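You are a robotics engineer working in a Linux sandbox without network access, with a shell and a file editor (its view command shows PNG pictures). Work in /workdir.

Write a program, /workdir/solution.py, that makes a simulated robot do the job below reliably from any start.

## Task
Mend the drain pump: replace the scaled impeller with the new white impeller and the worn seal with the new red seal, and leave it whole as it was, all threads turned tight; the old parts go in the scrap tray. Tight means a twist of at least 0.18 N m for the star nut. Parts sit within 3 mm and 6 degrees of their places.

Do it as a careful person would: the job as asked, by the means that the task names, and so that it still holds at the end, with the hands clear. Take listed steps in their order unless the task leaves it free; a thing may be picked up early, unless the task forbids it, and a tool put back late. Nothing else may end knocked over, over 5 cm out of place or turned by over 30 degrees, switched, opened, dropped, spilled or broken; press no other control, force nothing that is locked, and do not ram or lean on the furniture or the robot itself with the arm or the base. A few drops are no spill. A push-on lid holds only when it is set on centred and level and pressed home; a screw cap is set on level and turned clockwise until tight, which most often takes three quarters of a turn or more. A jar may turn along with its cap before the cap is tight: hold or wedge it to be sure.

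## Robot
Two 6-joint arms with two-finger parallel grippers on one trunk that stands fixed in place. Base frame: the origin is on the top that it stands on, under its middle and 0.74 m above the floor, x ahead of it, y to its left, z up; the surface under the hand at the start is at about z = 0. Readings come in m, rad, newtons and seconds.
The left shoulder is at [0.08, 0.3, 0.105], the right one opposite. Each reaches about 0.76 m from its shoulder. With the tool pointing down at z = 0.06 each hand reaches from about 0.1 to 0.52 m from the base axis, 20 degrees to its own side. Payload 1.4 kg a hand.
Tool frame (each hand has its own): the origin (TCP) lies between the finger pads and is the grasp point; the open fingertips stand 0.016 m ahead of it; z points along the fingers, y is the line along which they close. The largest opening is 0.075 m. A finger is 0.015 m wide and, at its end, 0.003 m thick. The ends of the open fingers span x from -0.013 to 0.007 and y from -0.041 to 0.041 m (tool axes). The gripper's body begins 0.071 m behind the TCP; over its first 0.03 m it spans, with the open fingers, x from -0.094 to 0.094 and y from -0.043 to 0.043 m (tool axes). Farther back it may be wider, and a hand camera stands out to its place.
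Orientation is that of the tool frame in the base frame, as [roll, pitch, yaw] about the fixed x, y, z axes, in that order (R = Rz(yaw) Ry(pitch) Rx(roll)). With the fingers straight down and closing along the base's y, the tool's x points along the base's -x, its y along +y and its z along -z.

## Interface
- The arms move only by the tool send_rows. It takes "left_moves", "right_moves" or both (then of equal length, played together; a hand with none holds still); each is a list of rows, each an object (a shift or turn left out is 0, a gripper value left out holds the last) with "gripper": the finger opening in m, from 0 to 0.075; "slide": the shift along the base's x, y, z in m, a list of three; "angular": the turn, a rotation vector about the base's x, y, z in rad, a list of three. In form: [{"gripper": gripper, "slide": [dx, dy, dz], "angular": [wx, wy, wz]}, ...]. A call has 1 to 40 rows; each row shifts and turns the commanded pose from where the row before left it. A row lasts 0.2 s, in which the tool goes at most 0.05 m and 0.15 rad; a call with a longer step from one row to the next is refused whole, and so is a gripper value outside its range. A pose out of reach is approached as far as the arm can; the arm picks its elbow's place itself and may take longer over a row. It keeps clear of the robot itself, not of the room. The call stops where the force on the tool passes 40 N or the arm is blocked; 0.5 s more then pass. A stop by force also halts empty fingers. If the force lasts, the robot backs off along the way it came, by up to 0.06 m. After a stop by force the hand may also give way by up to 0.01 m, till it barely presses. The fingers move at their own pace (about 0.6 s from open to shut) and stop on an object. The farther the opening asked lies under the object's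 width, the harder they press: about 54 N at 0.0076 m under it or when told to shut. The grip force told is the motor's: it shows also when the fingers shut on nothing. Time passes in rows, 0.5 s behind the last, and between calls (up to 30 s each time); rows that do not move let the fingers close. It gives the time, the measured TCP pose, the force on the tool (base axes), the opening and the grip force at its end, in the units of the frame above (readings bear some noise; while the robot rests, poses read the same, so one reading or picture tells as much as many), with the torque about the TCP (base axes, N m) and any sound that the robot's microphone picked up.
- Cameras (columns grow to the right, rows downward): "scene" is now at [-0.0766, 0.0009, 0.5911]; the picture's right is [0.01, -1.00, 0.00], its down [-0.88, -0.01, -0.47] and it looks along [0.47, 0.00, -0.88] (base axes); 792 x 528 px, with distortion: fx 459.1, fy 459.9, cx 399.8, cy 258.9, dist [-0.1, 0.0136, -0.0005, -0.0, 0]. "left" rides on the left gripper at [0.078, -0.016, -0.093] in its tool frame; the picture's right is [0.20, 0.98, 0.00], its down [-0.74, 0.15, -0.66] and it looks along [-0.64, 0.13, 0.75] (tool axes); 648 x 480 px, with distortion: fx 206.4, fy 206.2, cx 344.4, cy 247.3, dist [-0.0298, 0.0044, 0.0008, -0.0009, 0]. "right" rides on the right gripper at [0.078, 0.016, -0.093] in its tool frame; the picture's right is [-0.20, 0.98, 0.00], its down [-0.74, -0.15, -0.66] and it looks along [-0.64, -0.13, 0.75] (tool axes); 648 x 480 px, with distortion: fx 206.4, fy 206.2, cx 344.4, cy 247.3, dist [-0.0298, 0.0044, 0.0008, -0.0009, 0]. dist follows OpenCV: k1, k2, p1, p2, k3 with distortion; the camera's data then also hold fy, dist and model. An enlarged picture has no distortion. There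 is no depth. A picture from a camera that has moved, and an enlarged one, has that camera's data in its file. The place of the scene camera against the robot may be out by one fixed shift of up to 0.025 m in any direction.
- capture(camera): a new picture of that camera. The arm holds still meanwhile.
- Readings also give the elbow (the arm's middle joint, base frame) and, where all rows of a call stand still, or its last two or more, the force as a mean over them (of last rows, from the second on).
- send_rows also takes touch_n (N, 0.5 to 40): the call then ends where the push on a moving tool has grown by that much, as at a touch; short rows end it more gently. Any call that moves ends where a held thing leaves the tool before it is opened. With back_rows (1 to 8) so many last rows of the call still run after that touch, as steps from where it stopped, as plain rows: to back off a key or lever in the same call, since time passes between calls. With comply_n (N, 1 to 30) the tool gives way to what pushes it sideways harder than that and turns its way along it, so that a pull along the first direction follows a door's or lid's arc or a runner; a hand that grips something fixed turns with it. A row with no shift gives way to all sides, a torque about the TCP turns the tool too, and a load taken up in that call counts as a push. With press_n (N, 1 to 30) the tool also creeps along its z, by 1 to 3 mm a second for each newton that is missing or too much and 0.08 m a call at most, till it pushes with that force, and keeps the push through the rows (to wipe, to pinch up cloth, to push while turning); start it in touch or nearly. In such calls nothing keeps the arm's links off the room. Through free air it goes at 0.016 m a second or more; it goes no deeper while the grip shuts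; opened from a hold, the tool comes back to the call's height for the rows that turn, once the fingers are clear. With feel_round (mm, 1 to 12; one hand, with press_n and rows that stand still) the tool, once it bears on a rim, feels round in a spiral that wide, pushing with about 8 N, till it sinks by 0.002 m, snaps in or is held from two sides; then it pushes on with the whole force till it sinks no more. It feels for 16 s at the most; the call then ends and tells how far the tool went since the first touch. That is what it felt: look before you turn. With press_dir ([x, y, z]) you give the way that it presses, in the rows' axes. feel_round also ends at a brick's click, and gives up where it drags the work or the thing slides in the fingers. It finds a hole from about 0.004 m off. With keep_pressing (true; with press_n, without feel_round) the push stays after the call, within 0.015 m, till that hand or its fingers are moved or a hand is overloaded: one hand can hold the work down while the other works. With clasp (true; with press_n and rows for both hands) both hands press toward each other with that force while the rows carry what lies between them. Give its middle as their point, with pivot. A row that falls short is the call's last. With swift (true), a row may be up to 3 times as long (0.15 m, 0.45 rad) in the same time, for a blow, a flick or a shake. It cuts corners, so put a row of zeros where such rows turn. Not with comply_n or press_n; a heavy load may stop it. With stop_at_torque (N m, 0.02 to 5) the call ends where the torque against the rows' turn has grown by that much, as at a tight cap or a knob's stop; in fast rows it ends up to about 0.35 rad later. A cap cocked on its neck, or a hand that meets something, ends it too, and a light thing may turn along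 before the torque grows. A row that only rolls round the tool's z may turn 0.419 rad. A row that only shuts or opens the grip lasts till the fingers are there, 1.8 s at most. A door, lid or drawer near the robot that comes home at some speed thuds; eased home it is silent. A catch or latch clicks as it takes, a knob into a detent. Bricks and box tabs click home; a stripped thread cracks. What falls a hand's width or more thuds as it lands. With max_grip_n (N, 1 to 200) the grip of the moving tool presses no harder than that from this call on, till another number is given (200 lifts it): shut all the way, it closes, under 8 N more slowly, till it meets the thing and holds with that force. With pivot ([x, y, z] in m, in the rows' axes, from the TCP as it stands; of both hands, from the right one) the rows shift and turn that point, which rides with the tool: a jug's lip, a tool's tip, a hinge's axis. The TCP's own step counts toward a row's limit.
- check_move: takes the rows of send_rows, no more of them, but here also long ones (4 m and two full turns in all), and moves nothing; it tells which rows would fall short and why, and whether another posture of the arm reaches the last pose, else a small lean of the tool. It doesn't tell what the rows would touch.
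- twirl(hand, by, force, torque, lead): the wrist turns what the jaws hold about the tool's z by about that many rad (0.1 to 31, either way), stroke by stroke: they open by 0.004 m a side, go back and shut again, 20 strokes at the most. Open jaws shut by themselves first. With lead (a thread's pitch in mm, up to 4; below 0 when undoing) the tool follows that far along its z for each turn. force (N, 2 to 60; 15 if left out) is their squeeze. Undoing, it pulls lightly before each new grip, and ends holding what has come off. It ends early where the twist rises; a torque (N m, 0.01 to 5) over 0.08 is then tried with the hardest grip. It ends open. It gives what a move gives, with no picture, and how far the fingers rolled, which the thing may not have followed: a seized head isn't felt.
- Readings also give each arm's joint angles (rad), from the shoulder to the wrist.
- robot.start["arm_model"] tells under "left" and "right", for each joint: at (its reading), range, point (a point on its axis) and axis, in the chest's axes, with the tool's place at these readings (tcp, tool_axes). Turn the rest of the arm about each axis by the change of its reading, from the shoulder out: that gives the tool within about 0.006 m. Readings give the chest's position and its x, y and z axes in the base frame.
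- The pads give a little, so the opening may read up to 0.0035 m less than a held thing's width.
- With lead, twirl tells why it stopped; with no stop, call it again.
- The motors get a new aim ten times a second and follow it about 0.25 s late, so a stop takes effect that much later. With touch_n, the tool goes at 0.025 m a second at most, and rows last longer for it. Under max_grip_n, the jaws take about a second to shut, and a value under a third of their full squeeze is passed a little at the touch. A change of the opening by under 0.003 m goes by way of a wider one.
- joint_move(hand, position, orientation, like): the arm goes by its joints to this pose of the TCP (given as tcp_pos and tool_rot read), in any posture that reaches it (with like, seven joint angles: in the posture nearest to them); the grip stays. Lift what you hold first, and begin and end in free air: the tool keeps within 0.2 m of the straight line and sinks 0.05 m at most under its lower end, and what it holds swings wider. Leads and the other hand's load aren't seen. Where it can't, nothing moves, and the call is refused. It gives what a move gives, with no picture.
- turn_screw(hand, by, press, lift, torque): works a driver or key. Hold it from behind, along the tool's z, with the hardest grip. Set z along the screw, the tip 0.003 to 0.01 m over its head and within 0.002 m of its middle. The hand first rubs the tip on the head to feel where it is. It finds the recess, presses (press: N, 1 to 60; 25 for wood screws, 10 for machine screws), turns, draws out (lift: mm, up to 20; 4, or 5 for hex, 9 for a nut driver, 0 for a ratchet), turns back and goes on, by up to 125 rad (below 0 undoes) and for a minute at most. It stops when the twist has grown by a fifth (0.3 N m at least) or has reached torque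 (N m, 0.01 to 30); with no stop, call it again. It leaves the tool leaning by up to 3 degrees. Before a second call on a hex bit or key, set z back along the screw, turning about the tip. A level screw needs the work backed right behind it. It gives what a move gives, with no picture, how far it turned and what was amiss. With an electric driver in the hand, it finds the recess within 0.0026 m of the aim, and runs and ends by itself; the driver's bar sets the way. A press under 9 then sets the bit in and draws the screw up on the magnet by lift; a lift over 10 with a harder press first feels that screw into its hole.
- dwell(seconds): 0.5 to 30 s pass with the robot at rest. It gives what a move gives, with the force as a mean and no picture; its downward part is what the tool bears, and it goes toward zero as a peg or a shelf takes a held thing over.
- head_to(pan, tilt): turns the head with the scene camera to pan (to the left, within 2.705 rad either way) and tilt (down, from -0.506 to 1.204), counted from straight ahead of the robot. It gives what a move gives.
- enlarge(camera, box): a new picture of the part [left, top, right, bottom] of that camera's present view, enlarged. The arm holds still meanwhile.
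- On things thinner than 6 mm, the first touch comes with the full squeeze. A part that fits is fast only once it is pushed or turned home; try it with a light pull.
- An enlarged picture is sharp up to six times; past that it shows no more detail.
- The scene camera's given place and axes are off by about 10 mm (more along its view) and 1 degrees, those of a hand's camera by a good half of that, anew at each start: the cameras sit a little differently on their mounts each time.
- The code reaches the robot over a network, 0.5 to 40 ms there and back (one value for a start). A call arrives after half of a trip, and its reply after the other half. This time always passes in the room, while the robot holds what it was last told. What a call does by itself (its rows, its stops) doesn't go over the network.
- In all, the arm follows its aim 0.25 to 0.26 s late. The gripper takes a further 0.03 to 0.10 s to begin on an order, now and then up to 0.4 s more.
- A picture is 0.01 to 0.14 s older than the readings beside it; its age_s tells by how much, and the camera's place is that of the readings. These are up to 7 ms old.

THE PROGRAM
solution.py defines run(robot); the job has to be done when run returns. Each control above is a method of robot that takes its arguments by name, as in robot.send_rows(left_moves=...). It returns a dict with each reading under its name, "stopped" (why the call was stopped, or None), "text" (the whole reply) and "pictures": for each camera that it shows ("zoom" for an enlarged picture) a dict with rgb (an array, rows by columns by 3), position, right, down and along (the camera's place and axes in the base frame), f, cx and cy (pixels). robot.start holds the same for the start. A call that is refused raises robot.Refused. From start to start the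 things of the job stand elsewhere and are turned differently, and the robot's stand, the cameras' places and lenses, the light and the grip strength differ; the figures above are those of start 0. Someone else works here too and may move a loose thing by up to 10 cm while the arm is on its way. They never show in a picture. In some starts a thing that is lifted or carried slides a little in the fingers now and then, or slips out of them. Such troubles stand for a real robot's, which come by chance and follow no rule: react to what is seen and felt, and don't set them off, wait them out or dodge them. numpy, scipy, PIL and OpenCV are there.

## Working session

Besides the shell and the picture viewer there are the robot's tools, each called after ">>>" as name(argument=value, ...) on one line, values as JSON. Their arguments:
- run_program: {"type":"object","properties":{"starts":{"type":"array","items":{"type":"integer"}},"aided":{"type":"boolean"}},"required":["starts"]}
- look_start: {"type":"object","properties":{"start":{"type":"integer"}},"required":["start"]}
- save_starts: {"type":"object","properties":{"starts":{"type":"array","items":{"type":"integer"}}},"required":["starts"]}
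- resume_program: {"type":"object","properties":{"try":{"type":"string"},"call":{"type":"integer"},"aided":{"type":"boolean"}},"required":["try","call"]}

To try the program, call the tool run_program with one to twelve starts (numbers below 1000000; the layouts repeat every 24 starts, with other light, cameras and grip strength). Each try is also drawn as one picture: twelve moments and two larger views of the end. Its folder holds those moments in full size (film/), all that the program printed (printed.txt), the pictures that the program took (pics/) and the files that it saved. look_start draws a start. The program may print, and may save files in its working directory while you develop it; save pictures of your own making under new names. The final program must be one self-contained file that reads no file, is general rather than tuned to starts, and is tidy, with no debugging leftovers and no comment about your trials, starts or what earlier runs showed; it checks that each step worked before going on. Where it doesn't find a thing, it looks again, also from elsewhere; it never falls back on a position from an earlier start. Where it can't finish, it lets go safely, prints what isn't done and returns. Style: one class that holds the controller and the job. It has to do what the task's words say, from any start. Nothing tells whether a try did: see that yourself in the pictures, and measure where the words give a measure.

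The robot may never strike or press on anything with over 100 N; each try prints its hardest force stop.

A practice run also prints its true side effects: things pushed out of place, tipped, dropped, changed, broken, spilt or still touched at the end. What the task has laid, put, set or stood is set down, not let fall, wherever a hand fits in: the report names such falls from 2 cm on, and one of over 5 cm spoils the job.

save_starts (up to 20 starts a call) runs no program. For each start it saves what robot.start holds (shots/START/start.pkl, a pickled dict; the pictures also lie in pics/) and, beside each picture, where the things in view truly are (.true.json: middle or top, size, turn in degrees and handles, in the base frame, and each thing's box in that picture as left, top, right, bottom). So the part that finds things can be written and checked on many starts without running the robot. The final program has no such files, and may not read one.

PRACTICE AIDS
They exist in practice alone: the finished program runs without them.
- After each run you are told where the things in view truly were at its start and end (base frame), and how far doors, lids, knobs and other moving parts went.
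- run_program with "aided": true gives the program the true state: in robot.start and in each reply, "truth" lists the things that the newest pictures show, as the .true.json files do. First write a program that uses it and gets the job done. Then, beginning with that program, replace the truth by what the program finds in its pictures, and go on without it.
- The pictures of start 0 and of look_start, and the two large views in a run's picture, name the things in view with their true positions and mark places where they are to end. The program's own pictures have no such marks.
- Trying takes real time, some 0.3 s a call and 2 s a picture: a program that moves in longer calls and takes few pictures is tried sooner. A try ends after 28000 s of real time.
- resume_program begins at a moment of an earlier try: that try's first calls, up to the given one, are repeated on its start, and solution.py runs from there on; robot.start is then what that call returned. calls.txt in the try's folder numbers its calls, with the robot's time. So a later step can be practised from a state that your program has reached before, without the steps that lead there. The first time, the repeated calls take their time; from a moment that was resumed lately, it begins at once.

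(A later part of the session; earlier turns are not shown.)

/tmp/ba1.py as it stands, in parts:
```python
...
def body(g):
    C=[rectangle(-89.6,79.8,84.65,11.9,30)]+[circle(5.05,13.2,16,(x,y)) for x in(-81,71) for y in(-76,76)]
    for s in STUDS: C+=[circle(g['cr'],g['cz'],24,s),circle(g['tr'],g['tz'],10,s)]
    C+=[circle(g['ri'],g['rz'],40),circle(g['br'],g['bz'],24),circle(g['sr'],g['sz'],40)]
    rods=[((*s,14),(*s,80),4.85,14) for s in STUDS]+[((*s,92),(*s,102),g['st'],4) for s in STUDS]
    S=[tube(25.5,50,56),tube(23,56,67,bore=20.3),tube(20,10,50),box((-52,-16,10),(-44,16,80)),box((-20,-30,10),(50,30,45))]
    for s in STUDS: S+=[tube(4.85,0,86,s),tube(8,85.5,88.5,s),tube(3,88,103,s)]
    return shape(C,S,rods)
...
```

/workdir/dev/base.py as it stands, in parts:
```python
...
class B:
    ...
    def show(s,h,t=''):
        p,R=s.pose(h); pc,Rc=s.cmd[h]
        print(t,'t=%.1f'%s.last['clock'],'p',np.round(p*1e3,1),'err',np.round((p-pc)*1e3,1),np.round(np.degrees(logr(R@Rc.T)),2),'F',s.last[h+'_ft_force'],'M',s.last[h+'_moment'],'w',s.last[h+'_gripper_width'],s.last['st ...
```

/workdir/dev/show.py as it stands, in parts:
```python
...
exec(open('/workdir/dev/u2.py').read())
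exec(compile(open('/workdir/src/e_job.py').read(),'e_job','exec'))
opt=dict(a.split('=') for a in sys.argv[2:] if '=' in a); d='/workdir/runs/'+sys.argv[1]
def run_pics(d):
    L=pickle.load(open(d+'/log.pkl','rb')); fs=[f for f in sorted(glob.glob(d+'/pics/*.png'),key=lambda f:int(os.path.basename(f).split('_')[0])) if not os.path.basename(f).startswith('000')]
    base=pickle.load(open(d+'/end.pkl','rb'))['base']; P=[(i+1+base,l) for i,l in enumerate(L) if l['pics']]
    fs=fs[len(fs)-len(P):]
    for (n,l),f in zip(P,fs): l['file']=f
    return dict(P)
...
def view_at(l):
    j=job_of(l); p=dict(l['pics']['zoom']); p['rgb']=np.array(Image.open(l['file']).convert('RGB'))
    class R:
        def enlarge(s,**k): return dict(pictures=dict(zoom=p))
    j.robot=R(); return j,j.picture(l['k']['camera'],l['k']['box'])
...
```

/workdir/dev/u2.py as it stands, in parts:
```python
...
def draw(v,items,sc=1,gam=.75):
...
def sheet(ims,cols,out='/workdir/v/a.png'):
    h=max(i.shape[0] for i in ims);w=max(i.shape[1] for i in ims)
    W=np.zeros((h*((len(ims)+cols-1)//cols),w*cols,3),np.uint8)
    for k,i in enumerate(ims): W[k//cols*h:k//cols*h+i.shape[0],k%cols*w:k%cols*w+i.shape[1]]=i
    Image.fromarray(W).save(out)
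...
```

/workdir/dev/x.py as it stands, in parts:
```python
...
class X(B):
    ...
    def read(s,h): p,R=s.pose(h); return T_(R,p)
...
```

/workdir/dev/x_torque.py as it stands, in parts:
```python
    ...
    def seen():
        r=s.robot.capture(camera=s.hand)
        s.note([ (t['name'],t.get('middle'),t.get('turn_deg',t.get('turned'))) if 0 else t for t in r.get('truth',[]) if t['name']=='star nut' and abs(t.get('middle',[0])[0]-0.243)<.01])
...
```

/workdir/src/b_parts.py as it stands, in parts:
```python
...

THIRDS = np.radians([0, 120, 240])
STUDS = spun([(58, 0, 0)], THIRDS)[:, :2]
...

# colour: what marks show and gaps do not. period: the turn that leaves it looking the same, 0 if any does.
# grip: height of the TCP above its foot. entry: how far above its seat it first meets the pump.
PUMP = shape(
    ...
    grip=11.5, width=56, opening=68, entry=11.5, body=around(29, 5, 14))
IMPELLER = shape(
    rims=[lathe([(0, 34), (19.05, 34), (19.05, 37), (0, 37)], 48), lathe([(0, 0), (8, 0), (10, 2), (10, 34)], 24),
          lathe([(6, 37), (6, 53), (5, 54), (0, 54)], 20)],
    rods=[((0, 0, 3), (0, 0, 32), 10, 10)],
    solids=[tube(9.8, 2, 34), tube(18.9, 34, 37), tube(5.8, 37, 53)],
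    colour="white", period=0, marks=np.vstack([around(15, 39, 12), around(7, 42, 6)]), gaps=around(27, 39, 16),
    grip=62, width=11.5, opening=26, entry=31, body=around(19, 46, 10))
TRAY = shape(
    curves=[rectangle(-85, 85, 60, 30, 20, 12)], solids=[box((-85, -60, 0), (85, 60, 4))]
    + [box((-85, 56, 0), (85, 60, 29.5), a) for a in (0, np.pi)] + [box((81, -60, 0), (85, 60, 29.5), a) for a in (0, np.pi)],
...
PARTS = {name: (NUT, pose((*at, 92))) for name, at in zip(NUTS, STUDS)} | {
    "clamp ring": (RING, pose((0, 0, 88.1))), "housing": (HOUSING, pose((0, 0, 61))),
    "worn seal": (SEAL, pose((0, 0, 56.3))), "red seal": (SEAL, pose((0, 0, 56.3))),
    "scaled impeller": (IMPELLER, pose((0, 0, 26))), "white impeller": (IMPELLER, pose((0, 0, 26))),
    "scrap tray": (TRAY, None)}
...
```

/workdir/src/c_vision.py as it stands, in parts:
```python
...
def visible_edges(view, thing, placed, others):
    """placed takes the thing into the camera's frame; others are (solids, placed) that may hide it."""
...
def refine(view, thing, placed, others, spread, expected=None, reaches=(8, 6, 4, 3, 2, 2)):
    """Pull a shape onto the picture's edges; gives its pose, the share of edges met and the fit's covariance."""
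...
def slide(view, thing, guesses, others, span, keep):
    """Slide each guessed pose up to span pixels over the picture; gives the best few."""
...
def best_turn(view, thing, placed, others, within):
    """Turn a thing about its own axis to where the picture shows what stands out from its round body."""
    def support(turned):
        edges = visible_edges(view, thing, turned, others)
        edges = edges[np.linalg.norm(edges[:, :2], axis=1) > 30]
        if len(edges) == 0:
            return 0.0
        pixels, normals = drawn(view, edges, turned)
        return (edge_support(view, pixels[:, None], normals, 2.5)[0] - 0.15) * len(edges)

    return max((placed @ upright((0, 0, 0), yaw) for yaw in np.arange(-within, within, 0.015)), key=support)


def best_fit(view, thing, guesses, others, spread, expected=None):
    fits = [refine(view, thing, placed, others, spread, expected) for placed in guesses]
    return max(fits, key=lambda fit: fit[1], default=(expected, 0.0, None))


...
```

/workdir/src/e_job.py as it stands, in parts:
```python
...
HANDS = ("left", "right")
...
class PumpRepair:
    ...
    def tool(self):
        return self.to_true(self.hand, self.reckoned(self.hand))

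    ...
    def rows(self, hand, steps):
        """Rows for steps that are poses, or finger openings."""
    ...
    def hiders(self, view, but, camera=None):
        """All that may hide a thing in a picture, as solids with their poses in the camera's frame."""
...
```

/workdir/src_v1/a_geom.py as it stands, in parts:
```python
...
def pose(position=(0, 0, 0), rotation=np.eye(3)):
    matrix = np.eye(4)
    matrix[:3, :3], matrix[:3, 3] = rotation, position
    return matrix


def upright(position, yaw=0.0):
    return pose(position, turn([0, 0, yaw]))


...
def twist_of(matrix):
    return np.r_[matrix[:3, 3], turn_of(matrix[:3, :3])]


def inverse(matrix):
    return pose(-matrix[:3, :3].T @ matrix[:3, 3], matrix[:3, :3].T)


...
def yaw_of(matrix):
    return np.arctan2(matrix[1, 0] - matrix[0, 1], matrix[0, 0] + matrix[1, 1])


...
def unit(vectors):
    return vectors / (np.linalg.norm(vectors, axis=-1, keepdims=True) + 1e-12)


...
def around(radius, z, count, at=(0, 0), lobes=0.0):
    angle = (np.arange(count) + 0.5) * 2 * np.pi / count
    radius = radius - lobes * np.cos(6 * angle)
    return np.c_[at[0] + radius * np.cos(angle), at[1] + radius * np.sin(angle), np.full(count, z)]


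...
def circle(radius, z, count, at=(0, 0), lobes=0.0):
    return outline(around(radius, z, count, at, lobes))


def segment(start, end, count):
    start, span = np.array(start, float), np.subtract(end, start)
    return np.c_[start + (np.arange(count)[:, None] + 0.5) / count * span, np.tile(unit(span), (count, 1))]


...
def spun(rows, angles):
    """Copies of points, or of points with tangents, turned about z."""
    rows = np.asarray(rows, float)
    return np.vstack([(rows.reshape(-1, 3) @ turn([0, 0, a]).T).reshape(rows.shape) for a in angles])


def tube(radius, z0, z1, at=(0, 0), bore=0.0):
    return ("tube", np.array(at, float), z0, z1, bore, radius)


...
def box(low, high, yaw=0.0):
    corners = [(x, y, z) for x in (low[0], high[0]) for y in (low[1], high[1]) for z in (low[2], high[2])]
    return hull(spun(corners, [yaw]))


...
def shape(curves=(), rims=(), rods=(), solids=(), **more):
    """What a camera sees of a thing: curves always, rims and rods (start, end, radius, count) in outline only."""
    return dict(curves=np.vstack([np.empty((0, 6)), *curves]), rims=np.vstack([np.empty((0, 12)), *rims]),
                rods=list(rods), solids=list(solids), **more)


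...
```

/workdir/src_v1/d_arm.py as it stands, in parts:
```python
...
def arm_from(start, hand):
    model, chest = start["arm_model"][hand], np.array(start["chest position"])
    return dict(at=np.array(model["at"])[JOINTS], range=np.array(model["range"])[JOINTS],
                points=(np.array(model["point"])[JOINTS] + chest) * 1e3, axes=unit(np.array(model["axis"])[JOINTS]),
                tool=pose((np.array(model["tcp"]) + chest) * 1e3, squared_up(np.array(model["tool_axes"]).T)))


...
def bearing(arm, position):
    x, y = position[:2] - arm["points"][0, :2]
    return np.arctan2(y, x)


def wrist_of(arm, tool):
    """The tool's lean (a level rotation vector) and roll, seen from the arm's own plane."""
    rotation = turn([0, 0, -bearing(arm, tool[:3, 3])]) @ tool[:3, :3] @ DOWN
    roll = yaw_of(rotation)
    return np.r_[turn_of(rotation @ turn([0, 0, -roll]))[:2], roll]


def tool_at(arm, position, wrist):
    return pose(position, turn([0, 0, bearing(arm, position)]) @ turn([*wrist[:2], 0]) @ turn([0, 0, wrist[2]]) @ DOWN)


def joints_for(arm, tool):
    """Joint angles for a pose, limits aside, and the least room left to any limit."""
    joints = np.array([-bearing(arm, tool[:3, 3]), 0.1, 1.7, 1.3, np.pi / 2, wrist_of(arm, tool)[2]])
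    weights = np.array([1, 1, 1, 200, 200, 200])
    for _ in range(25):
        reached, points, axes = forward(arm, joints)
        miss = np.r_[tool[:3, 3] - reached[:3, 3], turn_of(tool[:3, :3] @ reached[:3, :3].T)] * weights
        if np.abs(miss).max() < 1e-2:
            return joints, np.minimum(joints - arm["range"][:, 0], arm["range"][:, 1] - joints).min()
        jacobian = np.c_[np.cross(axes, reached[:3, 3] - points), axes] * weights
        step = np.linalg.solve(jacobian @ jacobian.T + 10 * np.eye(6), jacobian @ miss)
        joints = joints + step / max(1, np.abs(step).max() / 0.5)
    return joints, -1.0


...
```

```bash
cd /workdir; cat runs/014_start2/printed.txt | tail -20; ls runs/014_start2 | head -30; cat dev/u2.py
```

```text
Stopped because the second nut does not stay in one place. Not done: screw on the second nut, screw on the third nut, tighten the first nut, tighten the second nut, tighten the third nut, clear the hands.
calls.txt
cp_0.pkl
cp_131.pkl
cp_16.pkl
cp_191.pkl
cp_216.pkl
cp_241.pkl
cp_266.pkl
cp_293.pkl
cp_337.pkl
cp_389.pkl
cp_424.pkl
cp_467.pkl
cp_539.pkl
cp_79.pkl
end.pkl
film
film.png
log.pkl
out.txt
pics
printed.txt
solution.py
import json,glob,pickle,os,sys,time
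from PIL import Image
for f in sorted(glob.glob('/workdir/src/[a-d]_*.py')): exec(compile(open(f).read(),f,'exec'))
np.set_printoptions(suppress=True,precision=2,linewidth=170)
def loadpic(f):
    p=json.load(open(f[:-4]+'.json')); p['rgb']=np.array(Image.open(f).convert('RGB')); return p
def loadrun(d,*tags):
    d='/workdir/runs/'+d if not d.startswith('/') else d
    L=pickle.load(open(d+'/log.pkl','rb')); fs=[f for f in sorted(glob.glob(d+'/pics/*.png')) if not os.path.basename(f).startswith('000')]
    out=[]
    for l,f in zip([l for l in L if l['pics']],fs):
        l['file']=f; l['n']=int(os.path.basename(f).split('_')[0])
        if not tags or l['tag'] in tags or l['n'] in tags: out.append(l)
    return out
def mm(T): T=T.copy(); T[:3,3]*=1e3; return T
def toolT(l,h): s=l['state']; return pose(np.array(s[h+'_tcp_pos'])*1e3,Rotation.from_euler('xyz',s[h+'_tool_rot']).as_matrix())
def draw(v,items,sc=1,gam=.75):
    im=cv2.resize((255*(v['rgb']/255)**gam).astype(np.uint8),None,fx=sc,fy=sc,interpolation=cv2.INTER_CUBIC if sc>1 else cv2.INTER_AREA)
    for it in items:
        e=visible_edges(v,it[0],it[1],it[2] if len(it)>2 else ())
        if not len(e): continue
        uv,n=drawn(v,e,it[1]); off,w=nearest_edges(v,uv,n,2)
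        for p,o,ww in zip(uv,off,w):
            cv2.circle(im,tuple(np.round(((p+.5)*sc-.5)*16).astype(int)),14,(0,255,0) if ww>0 and abs(o)<1.2 else (255,0,0),-1,cv2.LINE_AA,4)
    return im
def sheet(ims,cols,out='/workdir/v/a.png'):
    h=max(i.shape[0] for i in ims);w=max(i.shape[1] for i in ims)
    W=np.zeros((h*((len(ims)+cols-1)//cols),w*cols,3),np.uint8)
    for k,i in enumerate(ims): W[k//cols*h:k//cols*h+i.shape[0],k%cols*w:k%cols*w+i.shape[1]]=i
    Image.fromarray(W).save(out)
def bundle(obs,fn,g,names,reaches=(5,4,4,3,3,3,2,2,2),prior=2.0):
    g=dict(g); g0=dict(g); K=len(names)
    for o in obs: o.setdefault('M0',o['M'])
    for reach in reaches:
        A=np.eye(K)/prior**2; b=-np.array([g[n]-g0[n] for n in names])/prior**2; keep=[]; stat={}
        m=fn(g); ms=[fn({**g,n:g[n]+1e-4}) for n in names]
        for o in obs:
            v,M=o['v'],o['M']; eye=inverse(M)[:3,3]; E=edges_from(m,eye); V=visible_edges(v,m,M,o['others'])
            ok=(E[:,None]==V[None]).all(2).any(1) if len(V) else np.zeros(len(E),bool)
            if ok.sum()<8: keep.append(None); continue
            Es=[edges_from(x,eye) for x in ms]
            if any(len(x)!=len(E) for x in Es): keep.append(None); continue
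            dP=np.stack([(x-E)[ok,:3]/1e-4 for x in Es],-1)
            P=E[ok,:3]; uv,n=drawn(v,E[ok],M); off,w=nearest_edges(v,uv,n,reach); Pc=apply(M,P)
            gg=v['f']/Pc[:,2:]*np.c_[n,-(n*Pc[:,:2]).sum(1)/Pc[:,2]]@M[:3,:3]
            J=np.c_[gg,np.cross(P,gg)]; Jg=np.einsum('ni,nik->nk',gg,dP); ww=w/(1+(off/(.35*reach))**2)**2
            W0=np.diag(1/np.square(o['sig']))
            Hpp=J.T@(J*ww[:,None])+W0; Hpg=J.T@(Jg*ww[:,None]); bp=J.T@(ww*off)-W0@twist_of(inverse(o['M0'])@M)
            X=np.linalg.solve(Hpp,np.c_[Hpg,bp])
            A+=Jg.T@(Jg*ww[:,None])-Hpg.T@X[:,:K]; b+=Jg.T@(ww*off)-Hpg.T@X[:,K]; keep.append(X)
            good=(w>0)&(np.abs(off)<1.2); o['q']=good.mean()
        dg=np.linalg.solve(A,b)
        for n,d in zip(names,dg): g[n]+=d
        for o,X in zip(obs,keep):
            if X is not None: o['M']=o['M']@twist(X[:,K]-X[:,:K]@dg)
    print(', '.join('%s=%.2f'%(n,g[n]) for n in names)); print('q',np.round([o.get('q',0) for o in obs],2))
    return g
```

```bash
cd /workdir; python3 dev/show.py 014_start2 121 122 130 w=620 raw=1 cols=3; python3 - <<'E'
import pickle
L=pickle.load(open('runs/014_start2/log.pkl','rb'))
for i in range(119,131):
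    l=L[i]; print(i+1,l['name'],l['r'].get('left_tcp_pos'),l['r'].get('left_ft_force'),l['r'].get('left_gripper_width'),l['r']['text'].split('\n')[-1][:100])
for t in L[121]['truth']: print(t['name'],t['centre'],t['size'],t.get('yaw'))
E
```

```text
120 send_rows [0.3217, 0.3269, 0.0976] [-0.2, -0.9, -0.5] 0.0252 head pan, tilt: [0.393, 1.138]
121 enlarge None None None 4.53 times; it has an f, cx and cy of its own
122 enlarge None None None 4.45 times; it has an f, cx and cy of its own
123 send_rows [0.3201, 0.326, 0.0341] [0.3, -0.3, -0.6] 0.0252 head pan, tilt: [0.393, 1.138]
124 send_rows [0.3211, 0.3263, 0.0329] [0.2, -1.0, -0.3] 0.0252 head pan, tilt: [0.393, 1.138]
125 send_rows [0.3214, 0.326, 0.0323] [-0.9, 0.3, 1.9] 0.0252 head pan, tilt: [0.393, 1.138]
126 send_rows [0.32, 0.3261, 0.032] [0.4, 0.5, 0.2] 0.0252 head pan, tilt: [0.393, 1.138]
127 send_rows [0.3203, 0.3253, 0.032] [1.7, 0.5, 0.9] 0.0252 head pan, tilt: [0.393, 1.138]
128 send_rows [0.3201, 0.3256, 0.032] [0.5, 0.3, 1.0] 0.0402 head pan, tilt: [0.393, 1.138]
129 send_rows [0.32, 0.3243, 0.061] [0.2, 0.1, -0.1] 0.0402 head pan, tilt: [0.393, 1.138]
130 enlarge None None None 4.49 times; it has an f, cx and cy of its own
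131 send_rows [0.3226, 0.3247, 0.1833] [-0.2, 0.1, -0.4] 0.075 head pan, tilt: [0.393, 1.138]
white impeller [0.098, -0.123, 0.027] [0.038, 0.038, 0.054] -106.0
red seal [0.29, -0.078, 0.021] [0.057, 0.057, 0.005] -67.0
pump housing [0.166, 0.15, 0.091] [0.057, 0.094, 0.061] -90.0
clamp ring [0.199, 0.15, 0.097] [0.12, 0.107, 0.018] -90.0
star nut [0.322, 0.256, 0.013] [0.026, 0.026, 0.026] -11.0
star nut [0.325, 0.329, 0.091] [0.026, 0.026, 0.026] -84.0
star nut [0.156, 0.1, 0.105] [0.026, 0.026, 0.026] -90.0
worn seal [0.185, 0.15, 0.059] [0.057, 0.057, 0.005] -90.0
scrap tray [0.23, 0.477, 0.015] [0.17, 0.12, 0.03] -54.0
pump leaflet [0.49, 0.156, 0.133] [0.42, 0.193, 0.265] -84.0Traceback (most recent call last):
  File "<stdin>", line 5, in <module>
KeyError: 'size'
```

View /workdir/v/a.png

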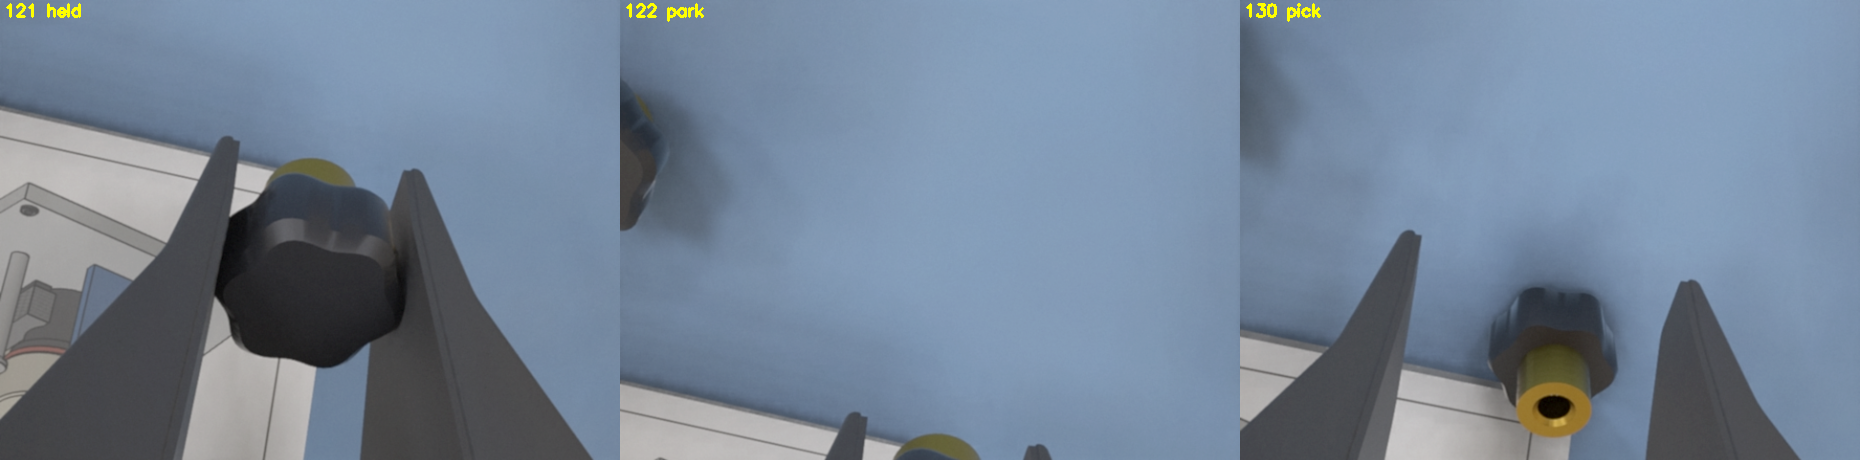

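```bash
cd /workdir; cat > /tmp/t1.py <<'E'
__name__='x'
import sys; sys.argv=['x','014_start2']
exec(open('/workdir/dev/show.py').read())
# lowering sequences
for d in sorted(glob.glob('/workdir/runs/014*')):
    L=pickle.load(open(d+'/log.pkl','rb'))
    cmd={h:None for h in HANDS}; seq=[]; out=[]
    for i,l in enumerate(L):
        if l['name']!='send_rows': continue
        h='left' if 'left_moves' in l['k'] else 'right'; rows=l['k'][h+'_moves']; p=np.array(l['r'][h+'_tcp_pos'])*1e3
        if cmd[h] is None: cmd[h]=np.array(L[0]['r'].get(h+'_tcp_pos',p/1e3))*1e3
        cmd[h]=cmd[h]+sum(np.array(r.get('slide',[0,0,0]))*1e3 for r in rows)
        one=len(rows)==1 and 'slide' in rows[0] and abs(rows[0]['slide'][2]*1e3+3)<.3
        if one: seq.append((p[2],l['r'][h+'_ft_force'][2]))
        elif seq:
            s=np.array(seq); out.append('%d: dz %s F %s'%(i,np.round(-np.diff(s[:,0]),1).tolist(),s[:,1].tolist())); seq=[]
    print(d); print('\n'.join(out[:9]))
E
python3 /tmp/t1.py | tr -d ',' | cut -c1-170 | head -60
```

```text
/workdir/runs/014_start10
71: dz [3.3 3.5 0.8 0.1] F [0.3 0.0 1.0 4.4 5.7]
130: dz [3.2 2.6 3.1 1.7 0.4 0.1] F [-0.3 -0.5 0.7 -0.7 2.7 5.8 8.5]
190: dz [3.2 2.8 3.5 0.3 0.2] F [-0.1 -0.6 -0.7 -0.1 3.8 4.5]
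213: dz [3.4 2.1 0.2 -0.1] F [-0.2 -0.3 1.5 4.8 6.7]
238: dz [2.6 2.8 3.6 0.2 0.2] F [-0.5 -0.1 -1.0 0.6 3.2 4.4]
262: dz [0.5 0.3] F [0.3 3.2 7.0]
288: dz [3.3 3.4 2.5 0.2 0.2] F [0.6 0.3 -0.1 2.5 5.0 10.0]
/workdir/runs/014_start2
74: dz [2.9 3.1 0.3 -0.0] F [0.3 -0.3 0.1 2.7 5.4]
125: dz [0.6] F [-0.3 1.9]
186: dz [3.3 4.2 1.7 0.3] F [0.6 0.7 1.0 -0.7 2.8]
211: dz [2.3 2.7 2.4 0.3 1.0] F [-0.3 0.0 -0.3 0.3 3.3 4.5]
236: dz [3.2 3.8 1.9 0.3 0.4] F [-1.2 -0.6 0.0 0.5 4.1 6.6]
262: dz [3.2 2.1 1.0 0.2] F [0.4 1.0 -0.2 2.5 4.0]
289: dz [3.3 2.6 3.7 2.3 0.5 -0.0] F [-0.3 1.2 -0.2 -0.6 -1.0 3.3 5.9]
329: dz [3.3 2.8 2.0 2.6 4.1 3.1 3.2 2.4 3.4 3.5 2.5 0.1 0.1] F [-0.8 0.9 1.1 1.0 -0.1 0.1 -0.8 0.0 0.6 0.5 0.5 1.4 3.8 7.2]
365: dz [0.8 1.2] F [0.1 0.8 3.3]
/workdir/runs/014_start23
71: dz [2.1 3.7 2.4 0.2 0.1] F [1.1 -0.9 0.8 2.0 4.0 6.3]
127: dz [2.7 3.0 0.1 0.1] F [0.9 -0.6 1.6 4.3 6.7]
185: dz [2.9 3.0 1.6 -0.0] F [-0.4 0.0 -0.6 4.3 6.3]
211: dz [2.9 3.0 2.0 0.2 0.5] F [-0.2 -0.6 -1.0 1.5 3.7 4.2]
235: dz [3.1 2.9 0.3 0.1] F [-0.6 -0.2 2.0 3.2 4.8]
259: dz [1.4 0.1] F [-0.7 1.1 3.0]
284: dz [3.9 0.7 0.7 -0.2] F [-0.3 0.1 0.6 2.8 5.5]
323: dz [2.5 3.2 3.0 2.9 3.1 2.6 3.4 2.9 3.0 2.1 1.5 -0.0] F [0.2 -0.1 -0.6 0.7 0.4 -0.2 0.6 0.0 -0.4 0.3 -0.5 3.5 5.6]
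343: dz [2.9 3.5 2.1] F [0.4 0.7 1.3 0.3]
/workdir/runs/014_start3
69: dz [2.8 2.5 1.3 -0.0] F [0.7 0.0 0.6 4.7 5.1]
129: dz [2.7 4.1 3.1 2.2 -0.0 0.2] F [-0.3 0.4 -0.4 0.5 3.8 4.1 7.5]
189: dz [3.1 2.9 3.0 3.1 0.1 0.2] F [-0.3 -0.4 0.6 -0.2 0.3 2.2 5.8]
214: dz [3.2 2.6 3.3 0.8 0.2] F [0.2 -0.3 -0.5 0.4 4.3 5.2]
237: dz [4.8 1.1 0.8] F [0.3 -0.4 1.2 2.3]
262: dz [2.5 0.1 0.2] F [-0.9 2.9 5.0 7.1]
296: dz [4.4 2.8 0.9 0.2] F [0.2 -0.3 -0.3 2.1 5.3]
/workdir/runs/014_start4
66: dz [4.1 2.5 1.5 0.3] F [-0.4 -0.2 -0.1 3.1 4.9]
124: dz [3.9 2.8 2.7 0.3 0.1] F [0.1 1.0 0.0 0.7 3.8 5.2]
181: dz [2.8 3.1 2.0 0.2 0.2] F [0.1 -0.3 -0.6 3.0 3.7 6.1]
206: dz [3.1 3.1 2.8 1.3 0.3] F [-1.2 -0.8 0.0 -0.7 0.9 4.5]
231: dz [2.3 3.0 3.6 0.6 0.1] F [-0.1 -0.1 -0.6 -1.2 3.1 4.3]
265: dz [2.9 0.4 0.4] F [-0.2 1.1 1.2 6.7]
291: dz [3.2 3.1 2.9 0.7 0.1] F [0.5 -0.1 -0.2 -0.1 3.6 6.2]
336: dz [2.2 2.6 2.9 2.5 2.9 2.8 2.7 3.4 3.1 3.0 3.1 0.3 0.1] F [0.3 -0.9 1.0 -1.3 -0.5 0.0 -1.2 -0.3 -0.2 -1.4 -0.4 -0.4 4.7 7.1]
356: dz [2.5 3.0 0.8] F [0.6 0.6 0.7 2.6]
/workdir/runs/014_start5
73: dz [3.1 2.3 2.9 2.3 1.1 0.2] F [0.1 0.0 -0.1 1.1 -0.1 2.8 4.4]
132: dz [3.4 2.8 4.0 3.3 1.8 0.1] F [0.2 0.1 -0.2 0.2 0.6 4.0 6.6]
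191: dz [2.6 3.4 3.0 1.6 -0.2] F [-1.3 -0.3 0.4 -0.3 6.9 6.8]
213: dz [4.0 1.1 0.5] F [-0.3 -0.5 2.2 4.5]
238: dz [2.2 2.0 4.0 0.1 0.2] F [-0.3 -0.8 -0.1 1.7 5.1 5.7]
262: dz [1.2 0.2] F [0.5 1.9 3.6]
288: dz [1.8 3.6 3.5 0.6 0.1] F [-0.9 0.3 0.2 0.1 4.1 6.3]
/workdir/runs/014_start6
68: dz [3.0 2.7 1.5 0.1] F [-0.4 -0.7 0.6 2.6 4.9]
127: dz [3.5 2.9 3.0 0.3 0.4] F [-0.4 0.3 0.5 0.6 3.2 7.5]
182: dz [3.3 2.6 3.0 0.1 0.2] F [0.7 0.4 0.3 0.4 5.4 7.2]
205: dz [3.5 2.9 0.9 0.2] F [-0.4 0.1 0.3 3.8 4.4]
228: dz [4.0 2.1 1.2 0.1] F [0.1 0.5 -0.1 2.9 4.7]
```

```bash
cd /workdir; cat > /tmp/t2.py <<'E'
__name__='x'
import sys; sys.argv=['x','014_start2']
exec(open('/workdir/dev/show.py').read())
st=pickle.load(open('/workdir/shots/2/start.pkl','rb'))
for h in HANDS:
    a=arm_from(st,h); print(h,a['range'].T, a['axes'][0],a['axes'][5]@a['tool'][:3,2], a['points'])
a=arm_from(st,'left')
for r in (120,139,170,220):
  for z in (113,130,142,160,185):
    print(r,z,end=' ')
    for roll in (-2,0,2):
        t=tool_at(a,np.array([60+r*.7,300-r*.714,z]),(0,0,roll)); j,room=joints_for(a,t); print('|',j[1:5].round(2),end='')
    print()
E
python3 /tmp/t2.py
```

```text
left [[-2.58 -1.54  0.03 -1.54  0.03 -2.06]
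 [ 3.02  2.06  3.05  1.54  3.11  2.06]] [ 0.  0. -1.] -0.999999999933806 [[ 59.9 300.   64.1]
 [ 79.5 295.8 105. ]
 [193.7 271.7 341.8]
 [436.3 220.3 388. ]
 [473.4 212.5 313.2]
 [434.1 220.8 278.7]]
right [[-2.58 -1.54  0.03 -1.54  0.03 -2.06]
 [ 3.02  2.06  3.05  1.54  3.11  2.06]] [0. 0. 1.] 0.9999999997906638 [[  59.9 -300.    64.1]
 [  79.9 -299.8  105. ]
 [ 197.9 -299.   341.2]
 [ 449.6 -297.2  357.9]
 [ 487.1 -296.9  282.8]
 [ 446.7 -297.   248.6]]
120 113 | [-0.65  2.31  1.48  1.57]| [-0.42  2.2   1.36  1.57]| [-0.65  2.31  1.48  1.57]
120 130 | [-0.64  2.24  1.54  1.57]| [-0.42  2.13  1.43  1.57]| [-0.64  2.24  1.54  1.57]
120 142 | [-0.63  2.18  1.58  1.57]| [-0.41  2.08  1.47  1.57]| [-0.63  2.18  1.59  1.57]
120 160 | [-0.61  2.1   1.65  1.57]| [-0.4   2.    1.54  1.57]| [-0.61  2.1   1.65  1.57]
120 185 | [-0.57  1.98  1.73  1.57]| [-0.38  1.89  1.63  1.57]| [-0.57  1.98  1.73  1.57]
139 113 | [-0.57  2.28  1.44  1.57]| [-0.34  2.16  1.33  1.57]| [-0.58  2.28  1.44  1.57]
139 130 | [-0.57  2.21  1.5   1.57]| [-0.34  2.09  1.4   1.57]| [-0.57  2.21  1.5   1.57]
139 142 | [-0.56  2.15  1.54  1.57]| [-0.34  2.04  1.44  1.57]| [-0.56  2.16  1.54  1.57]
139 160 | [-0.54  2.07  1.61  1.57]| [-0.33  1.96  1.51  1.57]| [-0.54  2.07  1.61  1.57]
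139 185 | [-0.51  1.96  1.69  1.57]| [-0.31  1.84  1.61  1.57]| [-0.51  1.96  1.69  1.57]
170 113 | [-0.45  2.22  1.37  1.57]| [-0.22  2.07  1.29  1.57]| [-0.45  2.22  1.37  1.57]
170 130 | [-0.45  2.15  1.44  1.57]| [-0.22  2.    1.36  1.57]| [-0.45  2.15  1.44  1.57]
170 142 | [-0.44  2.1   1.48  1.57]| [-0.22  1.95  1.41  1.57]| [-0.44  2.1   1.48  1.57]
170 160 | [-0.43  2.02  1.55  1.57]| [-0.21  1.87  1.48  1.57]| [-0.43  2.02  1.55  1.57]
170 185 | [-0.4   1.9   1.64  1.57]| [-0.19  1.76  1.58  1.57]| [-0.4   1.9   1.64  1.57]
220 113 | [-0.25  2.09  1.3   1.57]| [-0.03  1.9   1.27  1.57]| [-0.25  2.09  1.3   1.57]
220 130 | [-0.25  2.03  1.37  1.57]| [-0.03  1.84  1.34  1.57]| [-0.25  2.03  1.37  1.57]
220 142 | [-0.25  1.98  1.42  1.57]| [-0.03  1.79  1.38  1.57]| [-0.25  1.98  1.42  1.57]
220 160 | [-0.24  1.9   1.49  1.57]| [-0.02  1.71  1.46  1.57]| [-0.24  1.9   1.49  1.57]
220 185 | [-0.22  1.78  1.58  1.57]| [-0.01  1.59  1.56  1.57]| [-0.22  1.78  1.58  1.57]
```

```bash
cd /workdir; ls -lt dev /tmp/*.py | head -30; grep -l "vane" dev/*.py /tmp/*.py
```

```text
-rw-r--r-- 1 agent agent  536 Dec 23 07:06 /tmp/t2.py
-rw-r--r-- 1 agent agent  937 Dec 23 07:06 /tmp/t1.py
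-rw-r--r-- 1 agent agent  389 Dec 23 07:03 /tmp/a.py
-rw-r--r-- 1 agent agent 1272 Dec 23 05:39 /tmp/f2.py
-rw-r--r-- 1 agent agent 1700 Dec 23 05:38 /tmp/f1.py
-rw-r--r-- 1 agent agent 2175 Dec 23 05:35 /tmp/ba2.py
-rw-r--r-- 1 agent agent 2793 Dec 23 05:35 /tmp/ba3.py
-rw-r--r-- 1 agent agent 2742 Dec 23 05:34 /tmp/ba1.py
-rw-r--r-- 1 agent agent  640 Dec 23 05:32 /tmp/col.py
-rw-r--r-- 1 agent agent  481 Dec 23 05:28 /tmp/reach.py
-rw-r--r-- 1 agent agent 1676 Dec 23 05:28 /tmp/lay.py
-rw-r--r-- 1 agent agent  654 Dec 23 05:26 /tmp/h1.py
-rw-r--r-- 1 agent agent  673 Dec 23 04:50 /tmp/t.py

dev:
total 116
-rwxr-xr-x 1 agent agent  346 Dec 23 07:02 m.sh
-rw-r--r-- 1 agent agent 2660 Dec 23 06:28 harness.py
-rw-r--r-- 1 agent agent  964 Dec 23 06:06 x_torque.py
-rw-r--r-- 1 agent agent  440 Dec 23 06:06 mkcp.py
-rw-r--r-- 1 agent agent 1999 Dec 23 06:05 show.py
-rwxr-xr-x 1 agent agent  294 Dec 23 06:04 o.sh
-rw-r--r-- 1 agent agent 3516 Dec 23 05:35 u2.py
-rw-r--r-- 1 agent agent 1723 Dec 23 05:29 e5.py
-rw-r--r-- 1 agent agent 1746 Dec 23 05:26 hough.py
-rw-r--r-- 1 agent agent 1982 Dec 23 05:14 e4.py
-rw-r--r-- 1 agent agent 6679 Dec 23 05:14 x.py
-rw-r--r-- 1 agent agent 3088 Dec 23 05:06 e3.py
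-rw-r--r-- 1 agent agent  713 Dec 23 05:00 sh.py
-rw-r--r-- 1 agent agent  800 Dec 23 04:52 k1.py
```

```bash
cd /workdir; cp -r src src_v2; python3 - <<'E'
import re
def sub(f,a,b,n=1):
    s=open(f).read(); assert s.count(a)>=1,(f,a); assert n==0 or s.count(a)==n,(a,s.count(a)); open(f,'w').write(s.replace(a,b))
B,C,D,J='src/b_parts.py','src/c_vision.py','src/d_arm.py','src/e_job.py'
s=open(B).read()
a=s.index('IMPELLER = shape('); b=s.index('TRAY = shape(')
s=s[:a]+'''IMPELLER = shape(
    curves=[circle(5.2, 54, 16), circle(6.2, 53, 16), circle(19.05, 36, 40), circle(19.05, 33, 40), circle(9.95, 1.3, 20),
            spun(VANE, QUARTERS)],
    rods=[((0, 0, 3), (0, 0, 32), 9.95, 10), ((0, 0, 44), (0, 0, 52), 6.2, 4)],
    solids=[tube(9.8, 1.5, 33), tube(18.9, 33, 36), tube(6.1, 36, 53)]
    + [box((-18.7, -0.9, 36), (18.7, 0.9, 43.6), a) for a in QUARTERS[:2]],
    colour="white", period=np.pi / 2, marks=np.vstack([around(15, 39, 12), around(7, 42, 6)]), gaps=around(27, 39, 16),
    grip=62.5, width=11.5, opening=26, entry=31, body=around(19, 46, 10))
'''+s[b:]
s=s.replace('''
# colour: what marks''','''VANE = np.vstack([segment((7, y, 43.7), (18.8, y, 43.7), 6) for y in (-0.93, 0.93)]
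                 + [segment((18.8, y, 36.5), (18.8, y, 43.5), 3) for y in (-0.93, 0.93)])

# colour: what marks''')
s=s.replace("THIRDS = np.radians([0, 120, 240])","THIRDS, QUARTERS = np.radians([0, 120, 240]), np.radians([0, 90, 180, 270])")
open(B,'w').write(s)
sub(C,'''    """Turn a thing about its own axis to where the picture shows what stands out from its round body."""
    def support(turned):
        edges = visible_edges(view, thing, turned, others)
        edges = edges[np.linalg.norm(edges[:, :2], axis=1) > 30]
''','''    """Turn a thing about its own axis to where the picture shows what stands out from its round body."""
    def support(turned):
        edges = visible_edges(view, thing, turned, others)
        edges = edges[np.abs((unit(edges[:, :2]) * edges[:, 3:5]).sum(1)) + np.abs(edges[:, 5]) > 0.05]
''')
sub(C,"np.arange(-within, within, 0.015)), key=support)","np.linspace(-within, within, 61 if within < 1 else 281)), key=support)")
sub(D,'''    joints = np.array([-bearing(arm, tool[:3, 3]), 0.1, 1.7, 1.3, np.pi / 2, wrist_of(arm, tool)[2]])
''','''    swivel, roll = bearing(arm, tool[:3, 3]) * arm["axes"][0, 2], -wrist_of(arm, tool)[2] * arm["axes"][5] @ arm["tool"][:3, 2]
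    joints = np.array([swivel, 0.1, 1.7, 1.3, np.pi / 2, roll])
''')
E
cat > /tmp/t3.py <<'E'
__name__='x'
import sys; sys.argv=['x','014_start2']
exec(open('/workdir/dev/show.py').read())
import time
def sight(j,view,name,expected,spread,span):
    part, others = PARTS[name][0], j.hiders(view, name)
    placed = inverse(view["camera"]) @ expected
    guesses = [placed @ upright((0, 0, 0), a) for a in (np.arange(4) * part["period"] / 4 if 0 < part["period"] < 2 else [0])]
    if span:
        guesses += slide(view, part, [guess @ pose((0, 0, z)) for guess in guesses for z in (-5, 0, 5)], others, span, 4)
    spread = [spread[0]] * 2 + [spread[1]] + [spread[2]] * 2 + [1.0]
    fit = best_fit(view, part, guesses, others, spread, placed); q=[fit[1]]
    if part["period"] and fit[1] > 0.2:
        turned = best_turn(view, part, fit[0], others, part["period"] / 2 if span or part["period"] < 2 else 0.3)
        placed = placed @ upright((0, 0, 0), yaw_of(inverse(placed) @ turned))
        fit = max(fit, refine(view, part, turned, others, spread, placed), key=lambda item: item[1]); q.append(fit[1])
    if 0.2 < fit[1] < 0.75:
        guesses = slide(view, part, [fit[0] @ pose((0, 0, z)) for z in (-3, 0, 3)], others, 12, 3)
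        fit = max(fit, best_fit(view, part, guesses, others, spread, placed), key=lambda item: item[1]); q.append(fit[1])
    return view["camera"] @ fit[0], q
ims=[]
for run,ns,name in [('014_start3',(305,307,316,352),'white impeller'),('014_start4',(301,303),'white impeller'),('014_start5',(306,329,345),'white impeller'),('014_start7',(316,318,332),'white impeller'),('014_start10',(298,300),'white impeller'),('014_start7',(431,445,447),'red seal')]:
    P=run_pics('/workdir/runs/'+run)
    for n in ns:
        j,v=view_at(P[n]); t=time.time(); seen,q=sight(j,v,name,j.where[name],(5,4,.015),24)
        print(run,n,np.round(q,2),seen[:3,3],round(time.time()-t,2))
        im=draw(v,[(PARTS[name][0],inverse(v['camera'])@seen,j.hiders(v,name))],400/v['rgb'].shape[1]); ims.append(im)
sheet([ims[k] for k in (1,5,8,11,13,14,15,16)],4)
E
python3 /tmp/t3.py
```

```text
014_start3 305 [0.63 0.83] [311.34 270.32  -1.49] 0.28
014_start3 307 [0.79 0.8 ] [311.06 270.27  -1.3 ] 0.28
014_start3 316 [0.75 0.75] [311.23 270.37  -1.34] 0.29
014_start3 352 [0.75 0.75 0.75] [310.13 270.9   -1.31] 0.34
014_start4 301 [0.61 0.84] [ 288.7  -166.06   -0.6 ] 0.27
014_start4 303 [0.63 0.79] [ 288.54 -166.22   -0.71] 0.28
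014_start5 306 [0.86 0.86] [ 385.86 -254.86   -3.65] 0.28
014_start5 329 [0.6  0.85] [ 385.05 -253.81   -4.07] 0.29
014_start5 345 [0.61 0.82] [ 384.97 -254.1    -3.94] 0.3
014_start7 316 [0.89 0.89] [ 176.09 -190.48    4.97] 0.27
014_start7 318 [0.63 0.83] [ 175.44 -189.96    5.06] 0.27
014_start7 332 [0.89 0.89] [ 177.89 -189.96    4.83] 0.27
014_start10 298 [0.84 0.84] [ 80.35 -76.39   2.86] 0.27
014_start10 300 [0.82 0.82] [ 80.06 -76.22   2.66] 0.27
014_start7 431 [0.48 0.62] [107.35 -79.88  18.53] 0.11
014_start7 445 [0.59 0.59] [109.5  -79.43  18.58] 0.11
014_start7 447 [0.49 0.49] [109.2  -81.01  17.92] 0.11
```

View /workdir/v/a.png

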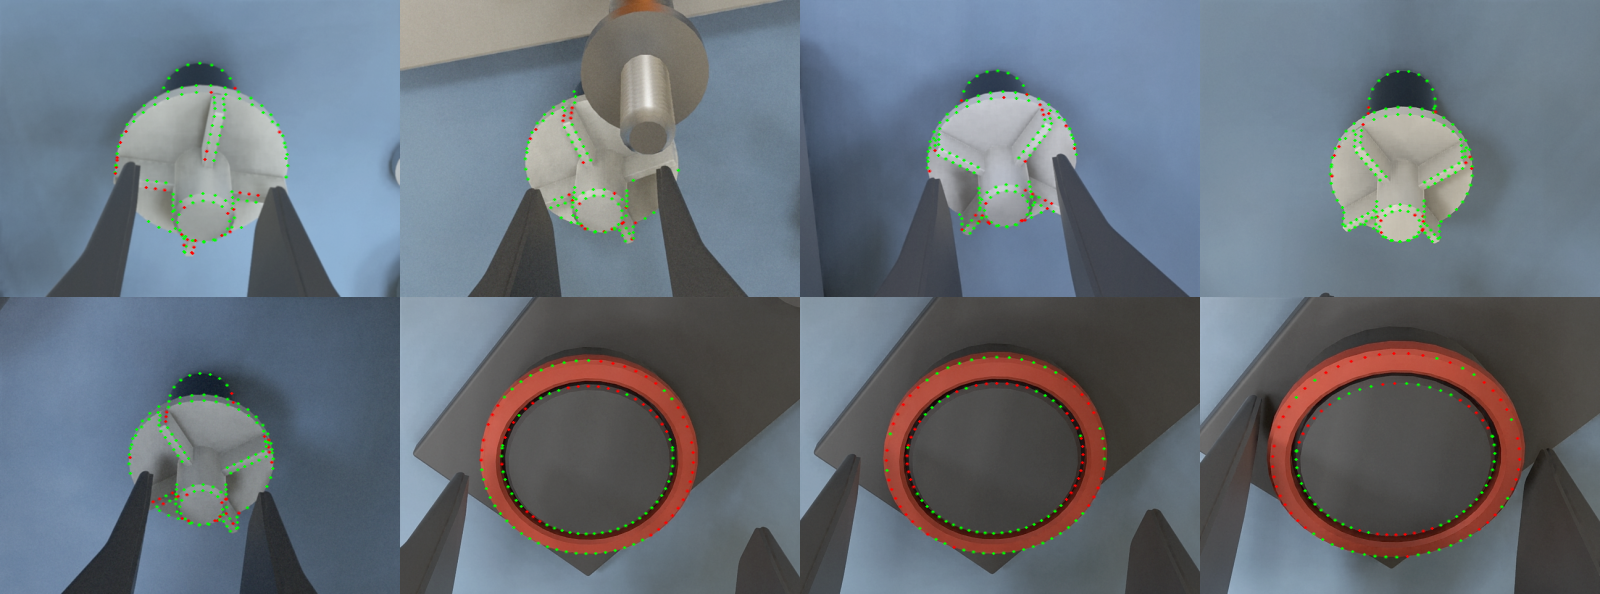

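```bash
cd /workdir; cat > /tmp/t4.py <<'E'
__name__='x'
import sys; sys.argv=['x','014_start2']
exec(open('/workdir/dev/show.py').read())
ims=[]
for run,ns,name in [('014_start7',(431,445,447),'red seal')]:
    P=run_pics('/workdir/runs/'+run)
    for n in ns:
        j,v=view_at(P[n]); part=PARTS[name][0]; others=j.hiders(v,name); placed=inverse(v['camera'])@j.where[name]
        print(n,j.where[name][:3,3],v['f'],placed[:3,3]); best=(0,)
        for z in (-3,0,3,6,9):
            g=slide(v,part,[placed@pose((0,0,z))],others,24,1)[0]
            for reaches in ((8,6,4,3,2,2),(4,3,2,2)):
                f=refine(v,part,g,others,[5,5,4,.015,.015,1],placed,reaches)
                print(z,(v['camera']@g)[:3,3],round(f[1],2),(v['camera']@f[0])[:3,3],end=' | ')
                if f[1]>best[0]: best=(f[1],f[0])
            print()
        ims.append(draw(v,[(part,best[1],others)],600/v['rgb'].shape[1]))
sheet(ims,3)
E
python3 /tmp/t4.py
```

```text
431 [110.38 -78.57  17.37] 924.5 [  4.46 -33.7  157.91]
-3 [108.08 -81.43  15.66] 0.27 [108.27 -77.95  17.01] | -3 [108.08 -81.43  15.66] 0.26 [108.03 -77.72  16.84] | 
0 [107.51 -80.01  17.82] 0.47 [108.32 -79.54  17.99] | 0 [107.51 -80.01  17.82] 0.45 [107.4  -79.85  18.65] | 
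3 [107.62 -78.51  20.  ] 0.29 [108.18 -79.94  18.23] | 3 [107.62 -78.51  20.  ] 0.23 [109.48 -79.8   17.72] | 
6 [107.08 -77.18  22.19] 0.26 [107.45 -79.8   17.42] | 6 [107.08 -77.18  22.19] 0.39 [108.03 -79.78  17.41] | 
9 [106.88 -75.84  24.39] 0.58 [107.86 -79.69  18.47] | 9 [106.88 -75.84  24.39] 0.23 [110.58 -78.65  17.3 ] | 
445 [110.64 -78.63  17.75] 924.9 [  6.74 -28.13 153.82]
-3 [109.68 -80.87  15.89] 0.57 [109.55 -79.51  18.52] | -3 [109.68 -80.87  15.89] 0.09 [109.67 -80.    17.96] | 
0 [109.16 -79.78  18.21] 0.4 [109.9  -79.14  18.5 ] | 0 [109.16 -79.78  18.21] 0.47 [109.24 -79.48  18.93] | 
3 [109.26 -78.34  20.38] 0.65 [109.47 -79.45  18.57] | 3 [109.26 -78.34  20.38] 0.53 [109.56 -79.45  18.59] | 
6 [108.67 -76.8   22.38] 0.36 [109.49 -79.61  17.71] | 6 [108.67 -76.8   22.38] 0.34 [109.44 -79.42  17.91] | 
9 [108.5  -75.78  24.73] 0.36 [109.13 -78.28  17.81] | 9 [108.5  -75.78  24.73] 0.63 [109.37 -79.23  18.98] | 
447 [109.5  -79.43  18.58] 901.6 [  5.98  -9.92 131.49]
-3 [108.97 -81.48  16.97] 0.25 [108.87 -80.56  19.04] | -3 [108.97 -81.48  16.97] 0.42 [108.91 -81.11  18.2 ] | 
0 [108.68 -79.84  18.72] 0.48 [109.23 -81.23  17.89] | 0 [108.68 -79.84  18.72] 0.51 [108.87 -80.76  18.23] | 
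3 [108.69 -78.2   20.51] 0.48 [109.24 -81.32  17.63] | 3 [108.69 -78.2   20.51] 0.34 [108.81 -79.29  19.48] | 
6 [108.19 -76.98  22.48] 0.49 [109.16 -81.16  17.76] | 6 [108.19 -76.98  22.48] 0.55 [108.79 -79.54  19.17] | 
9 [108.22 -77.05  25.48] 0.49 [109.04 -80.92  18.01] | 9 [108.22 -77.05  25.48] 0.3 [108.01 -79.22  19.27] | 
```

View /workdir/v/a.png

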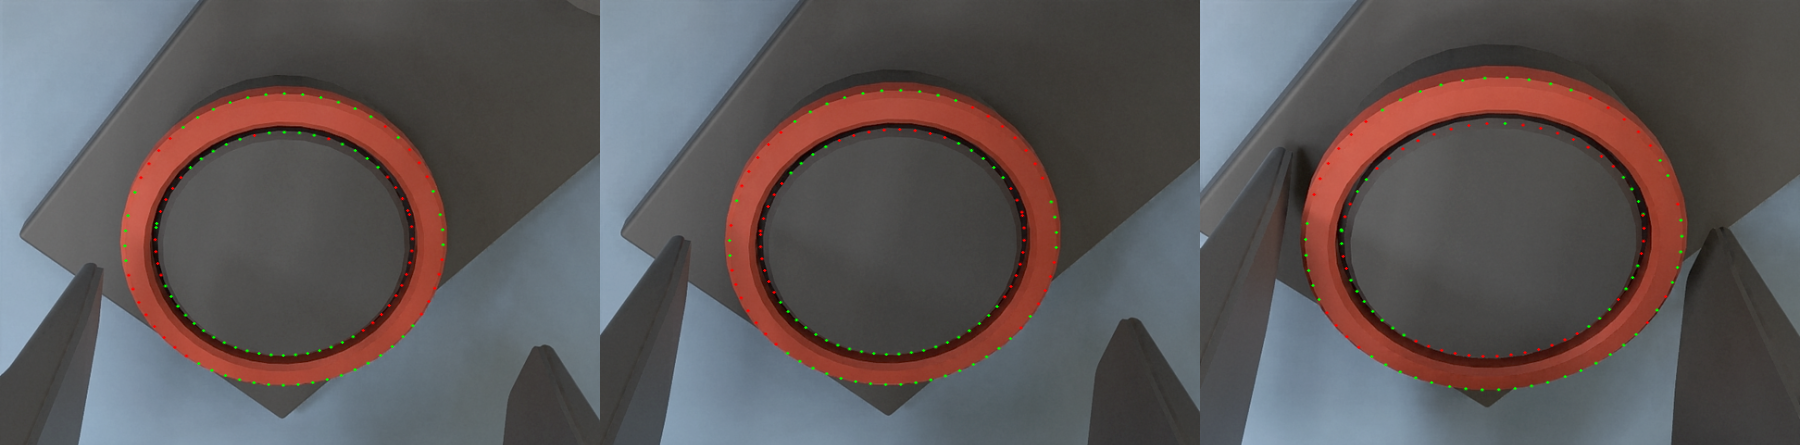

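```bash
cd /workdir; cat > /tmp/t4.py <<'E'
__name__='x'
import sys; sys.argv=['x','014_start2']
exec(open('/workdir/dev/show.py').read())
ims=[]
P=run_pics('/workdir/runs/014_start7'); name='red seal'
j,v=view_at(P[445]); part=PARTS[name][0]; others=j.hiders(v,name); placed=inverse(v['camera'])@j.where[name]
g=slide(v,part,[placed@pose((0,0,4))],others,24,1)[0]
ims.append(draw(v,[(part,g,others)],600/v['rgb'].shape[1]))
for k in range(5):
    f=refine(v,part,g,others,[5,5,4,.015,.015,1],placed,(4,)); g=f[0]; print(f[1],twist_of(inverse(placed)@g),np.sqrt(np.diag(f[2])))
    if k<2: ims.append(draw(v,[(part,g,others)],600/v['rgb'].shape[1]))
sheet(ims,3)
E
python3 /tmp/t4.py
```

```text
0.35833333333333334 [-1.17 -0.46  1.31  0.01  0.01  0.03] [0.18 1.95 3.14 0.01 0.01 0.16]
0.5083333333333333 [-1.3   0.07  2.24 -0.02  0.    0.27] [0.19 1.53 2.58 0.01 0.01 0.31]
0.08333333333333333 [-1.14 -0.6   1.22 -0.01  0.    0.14] [0.17 2.04 3.37 0.01 0.01 0.2 ]
0.5 [-1.21 -0.28  1.68 -0.02  0.   -0.  ] [0.4  1.63 2.86 0.01 0.01 0.14]
0.0 [-0.63 -1.    0.09 -0.   -0.   -0.18] [2.62 2.84 3.68 0.01 0.01 0.2 ]
```

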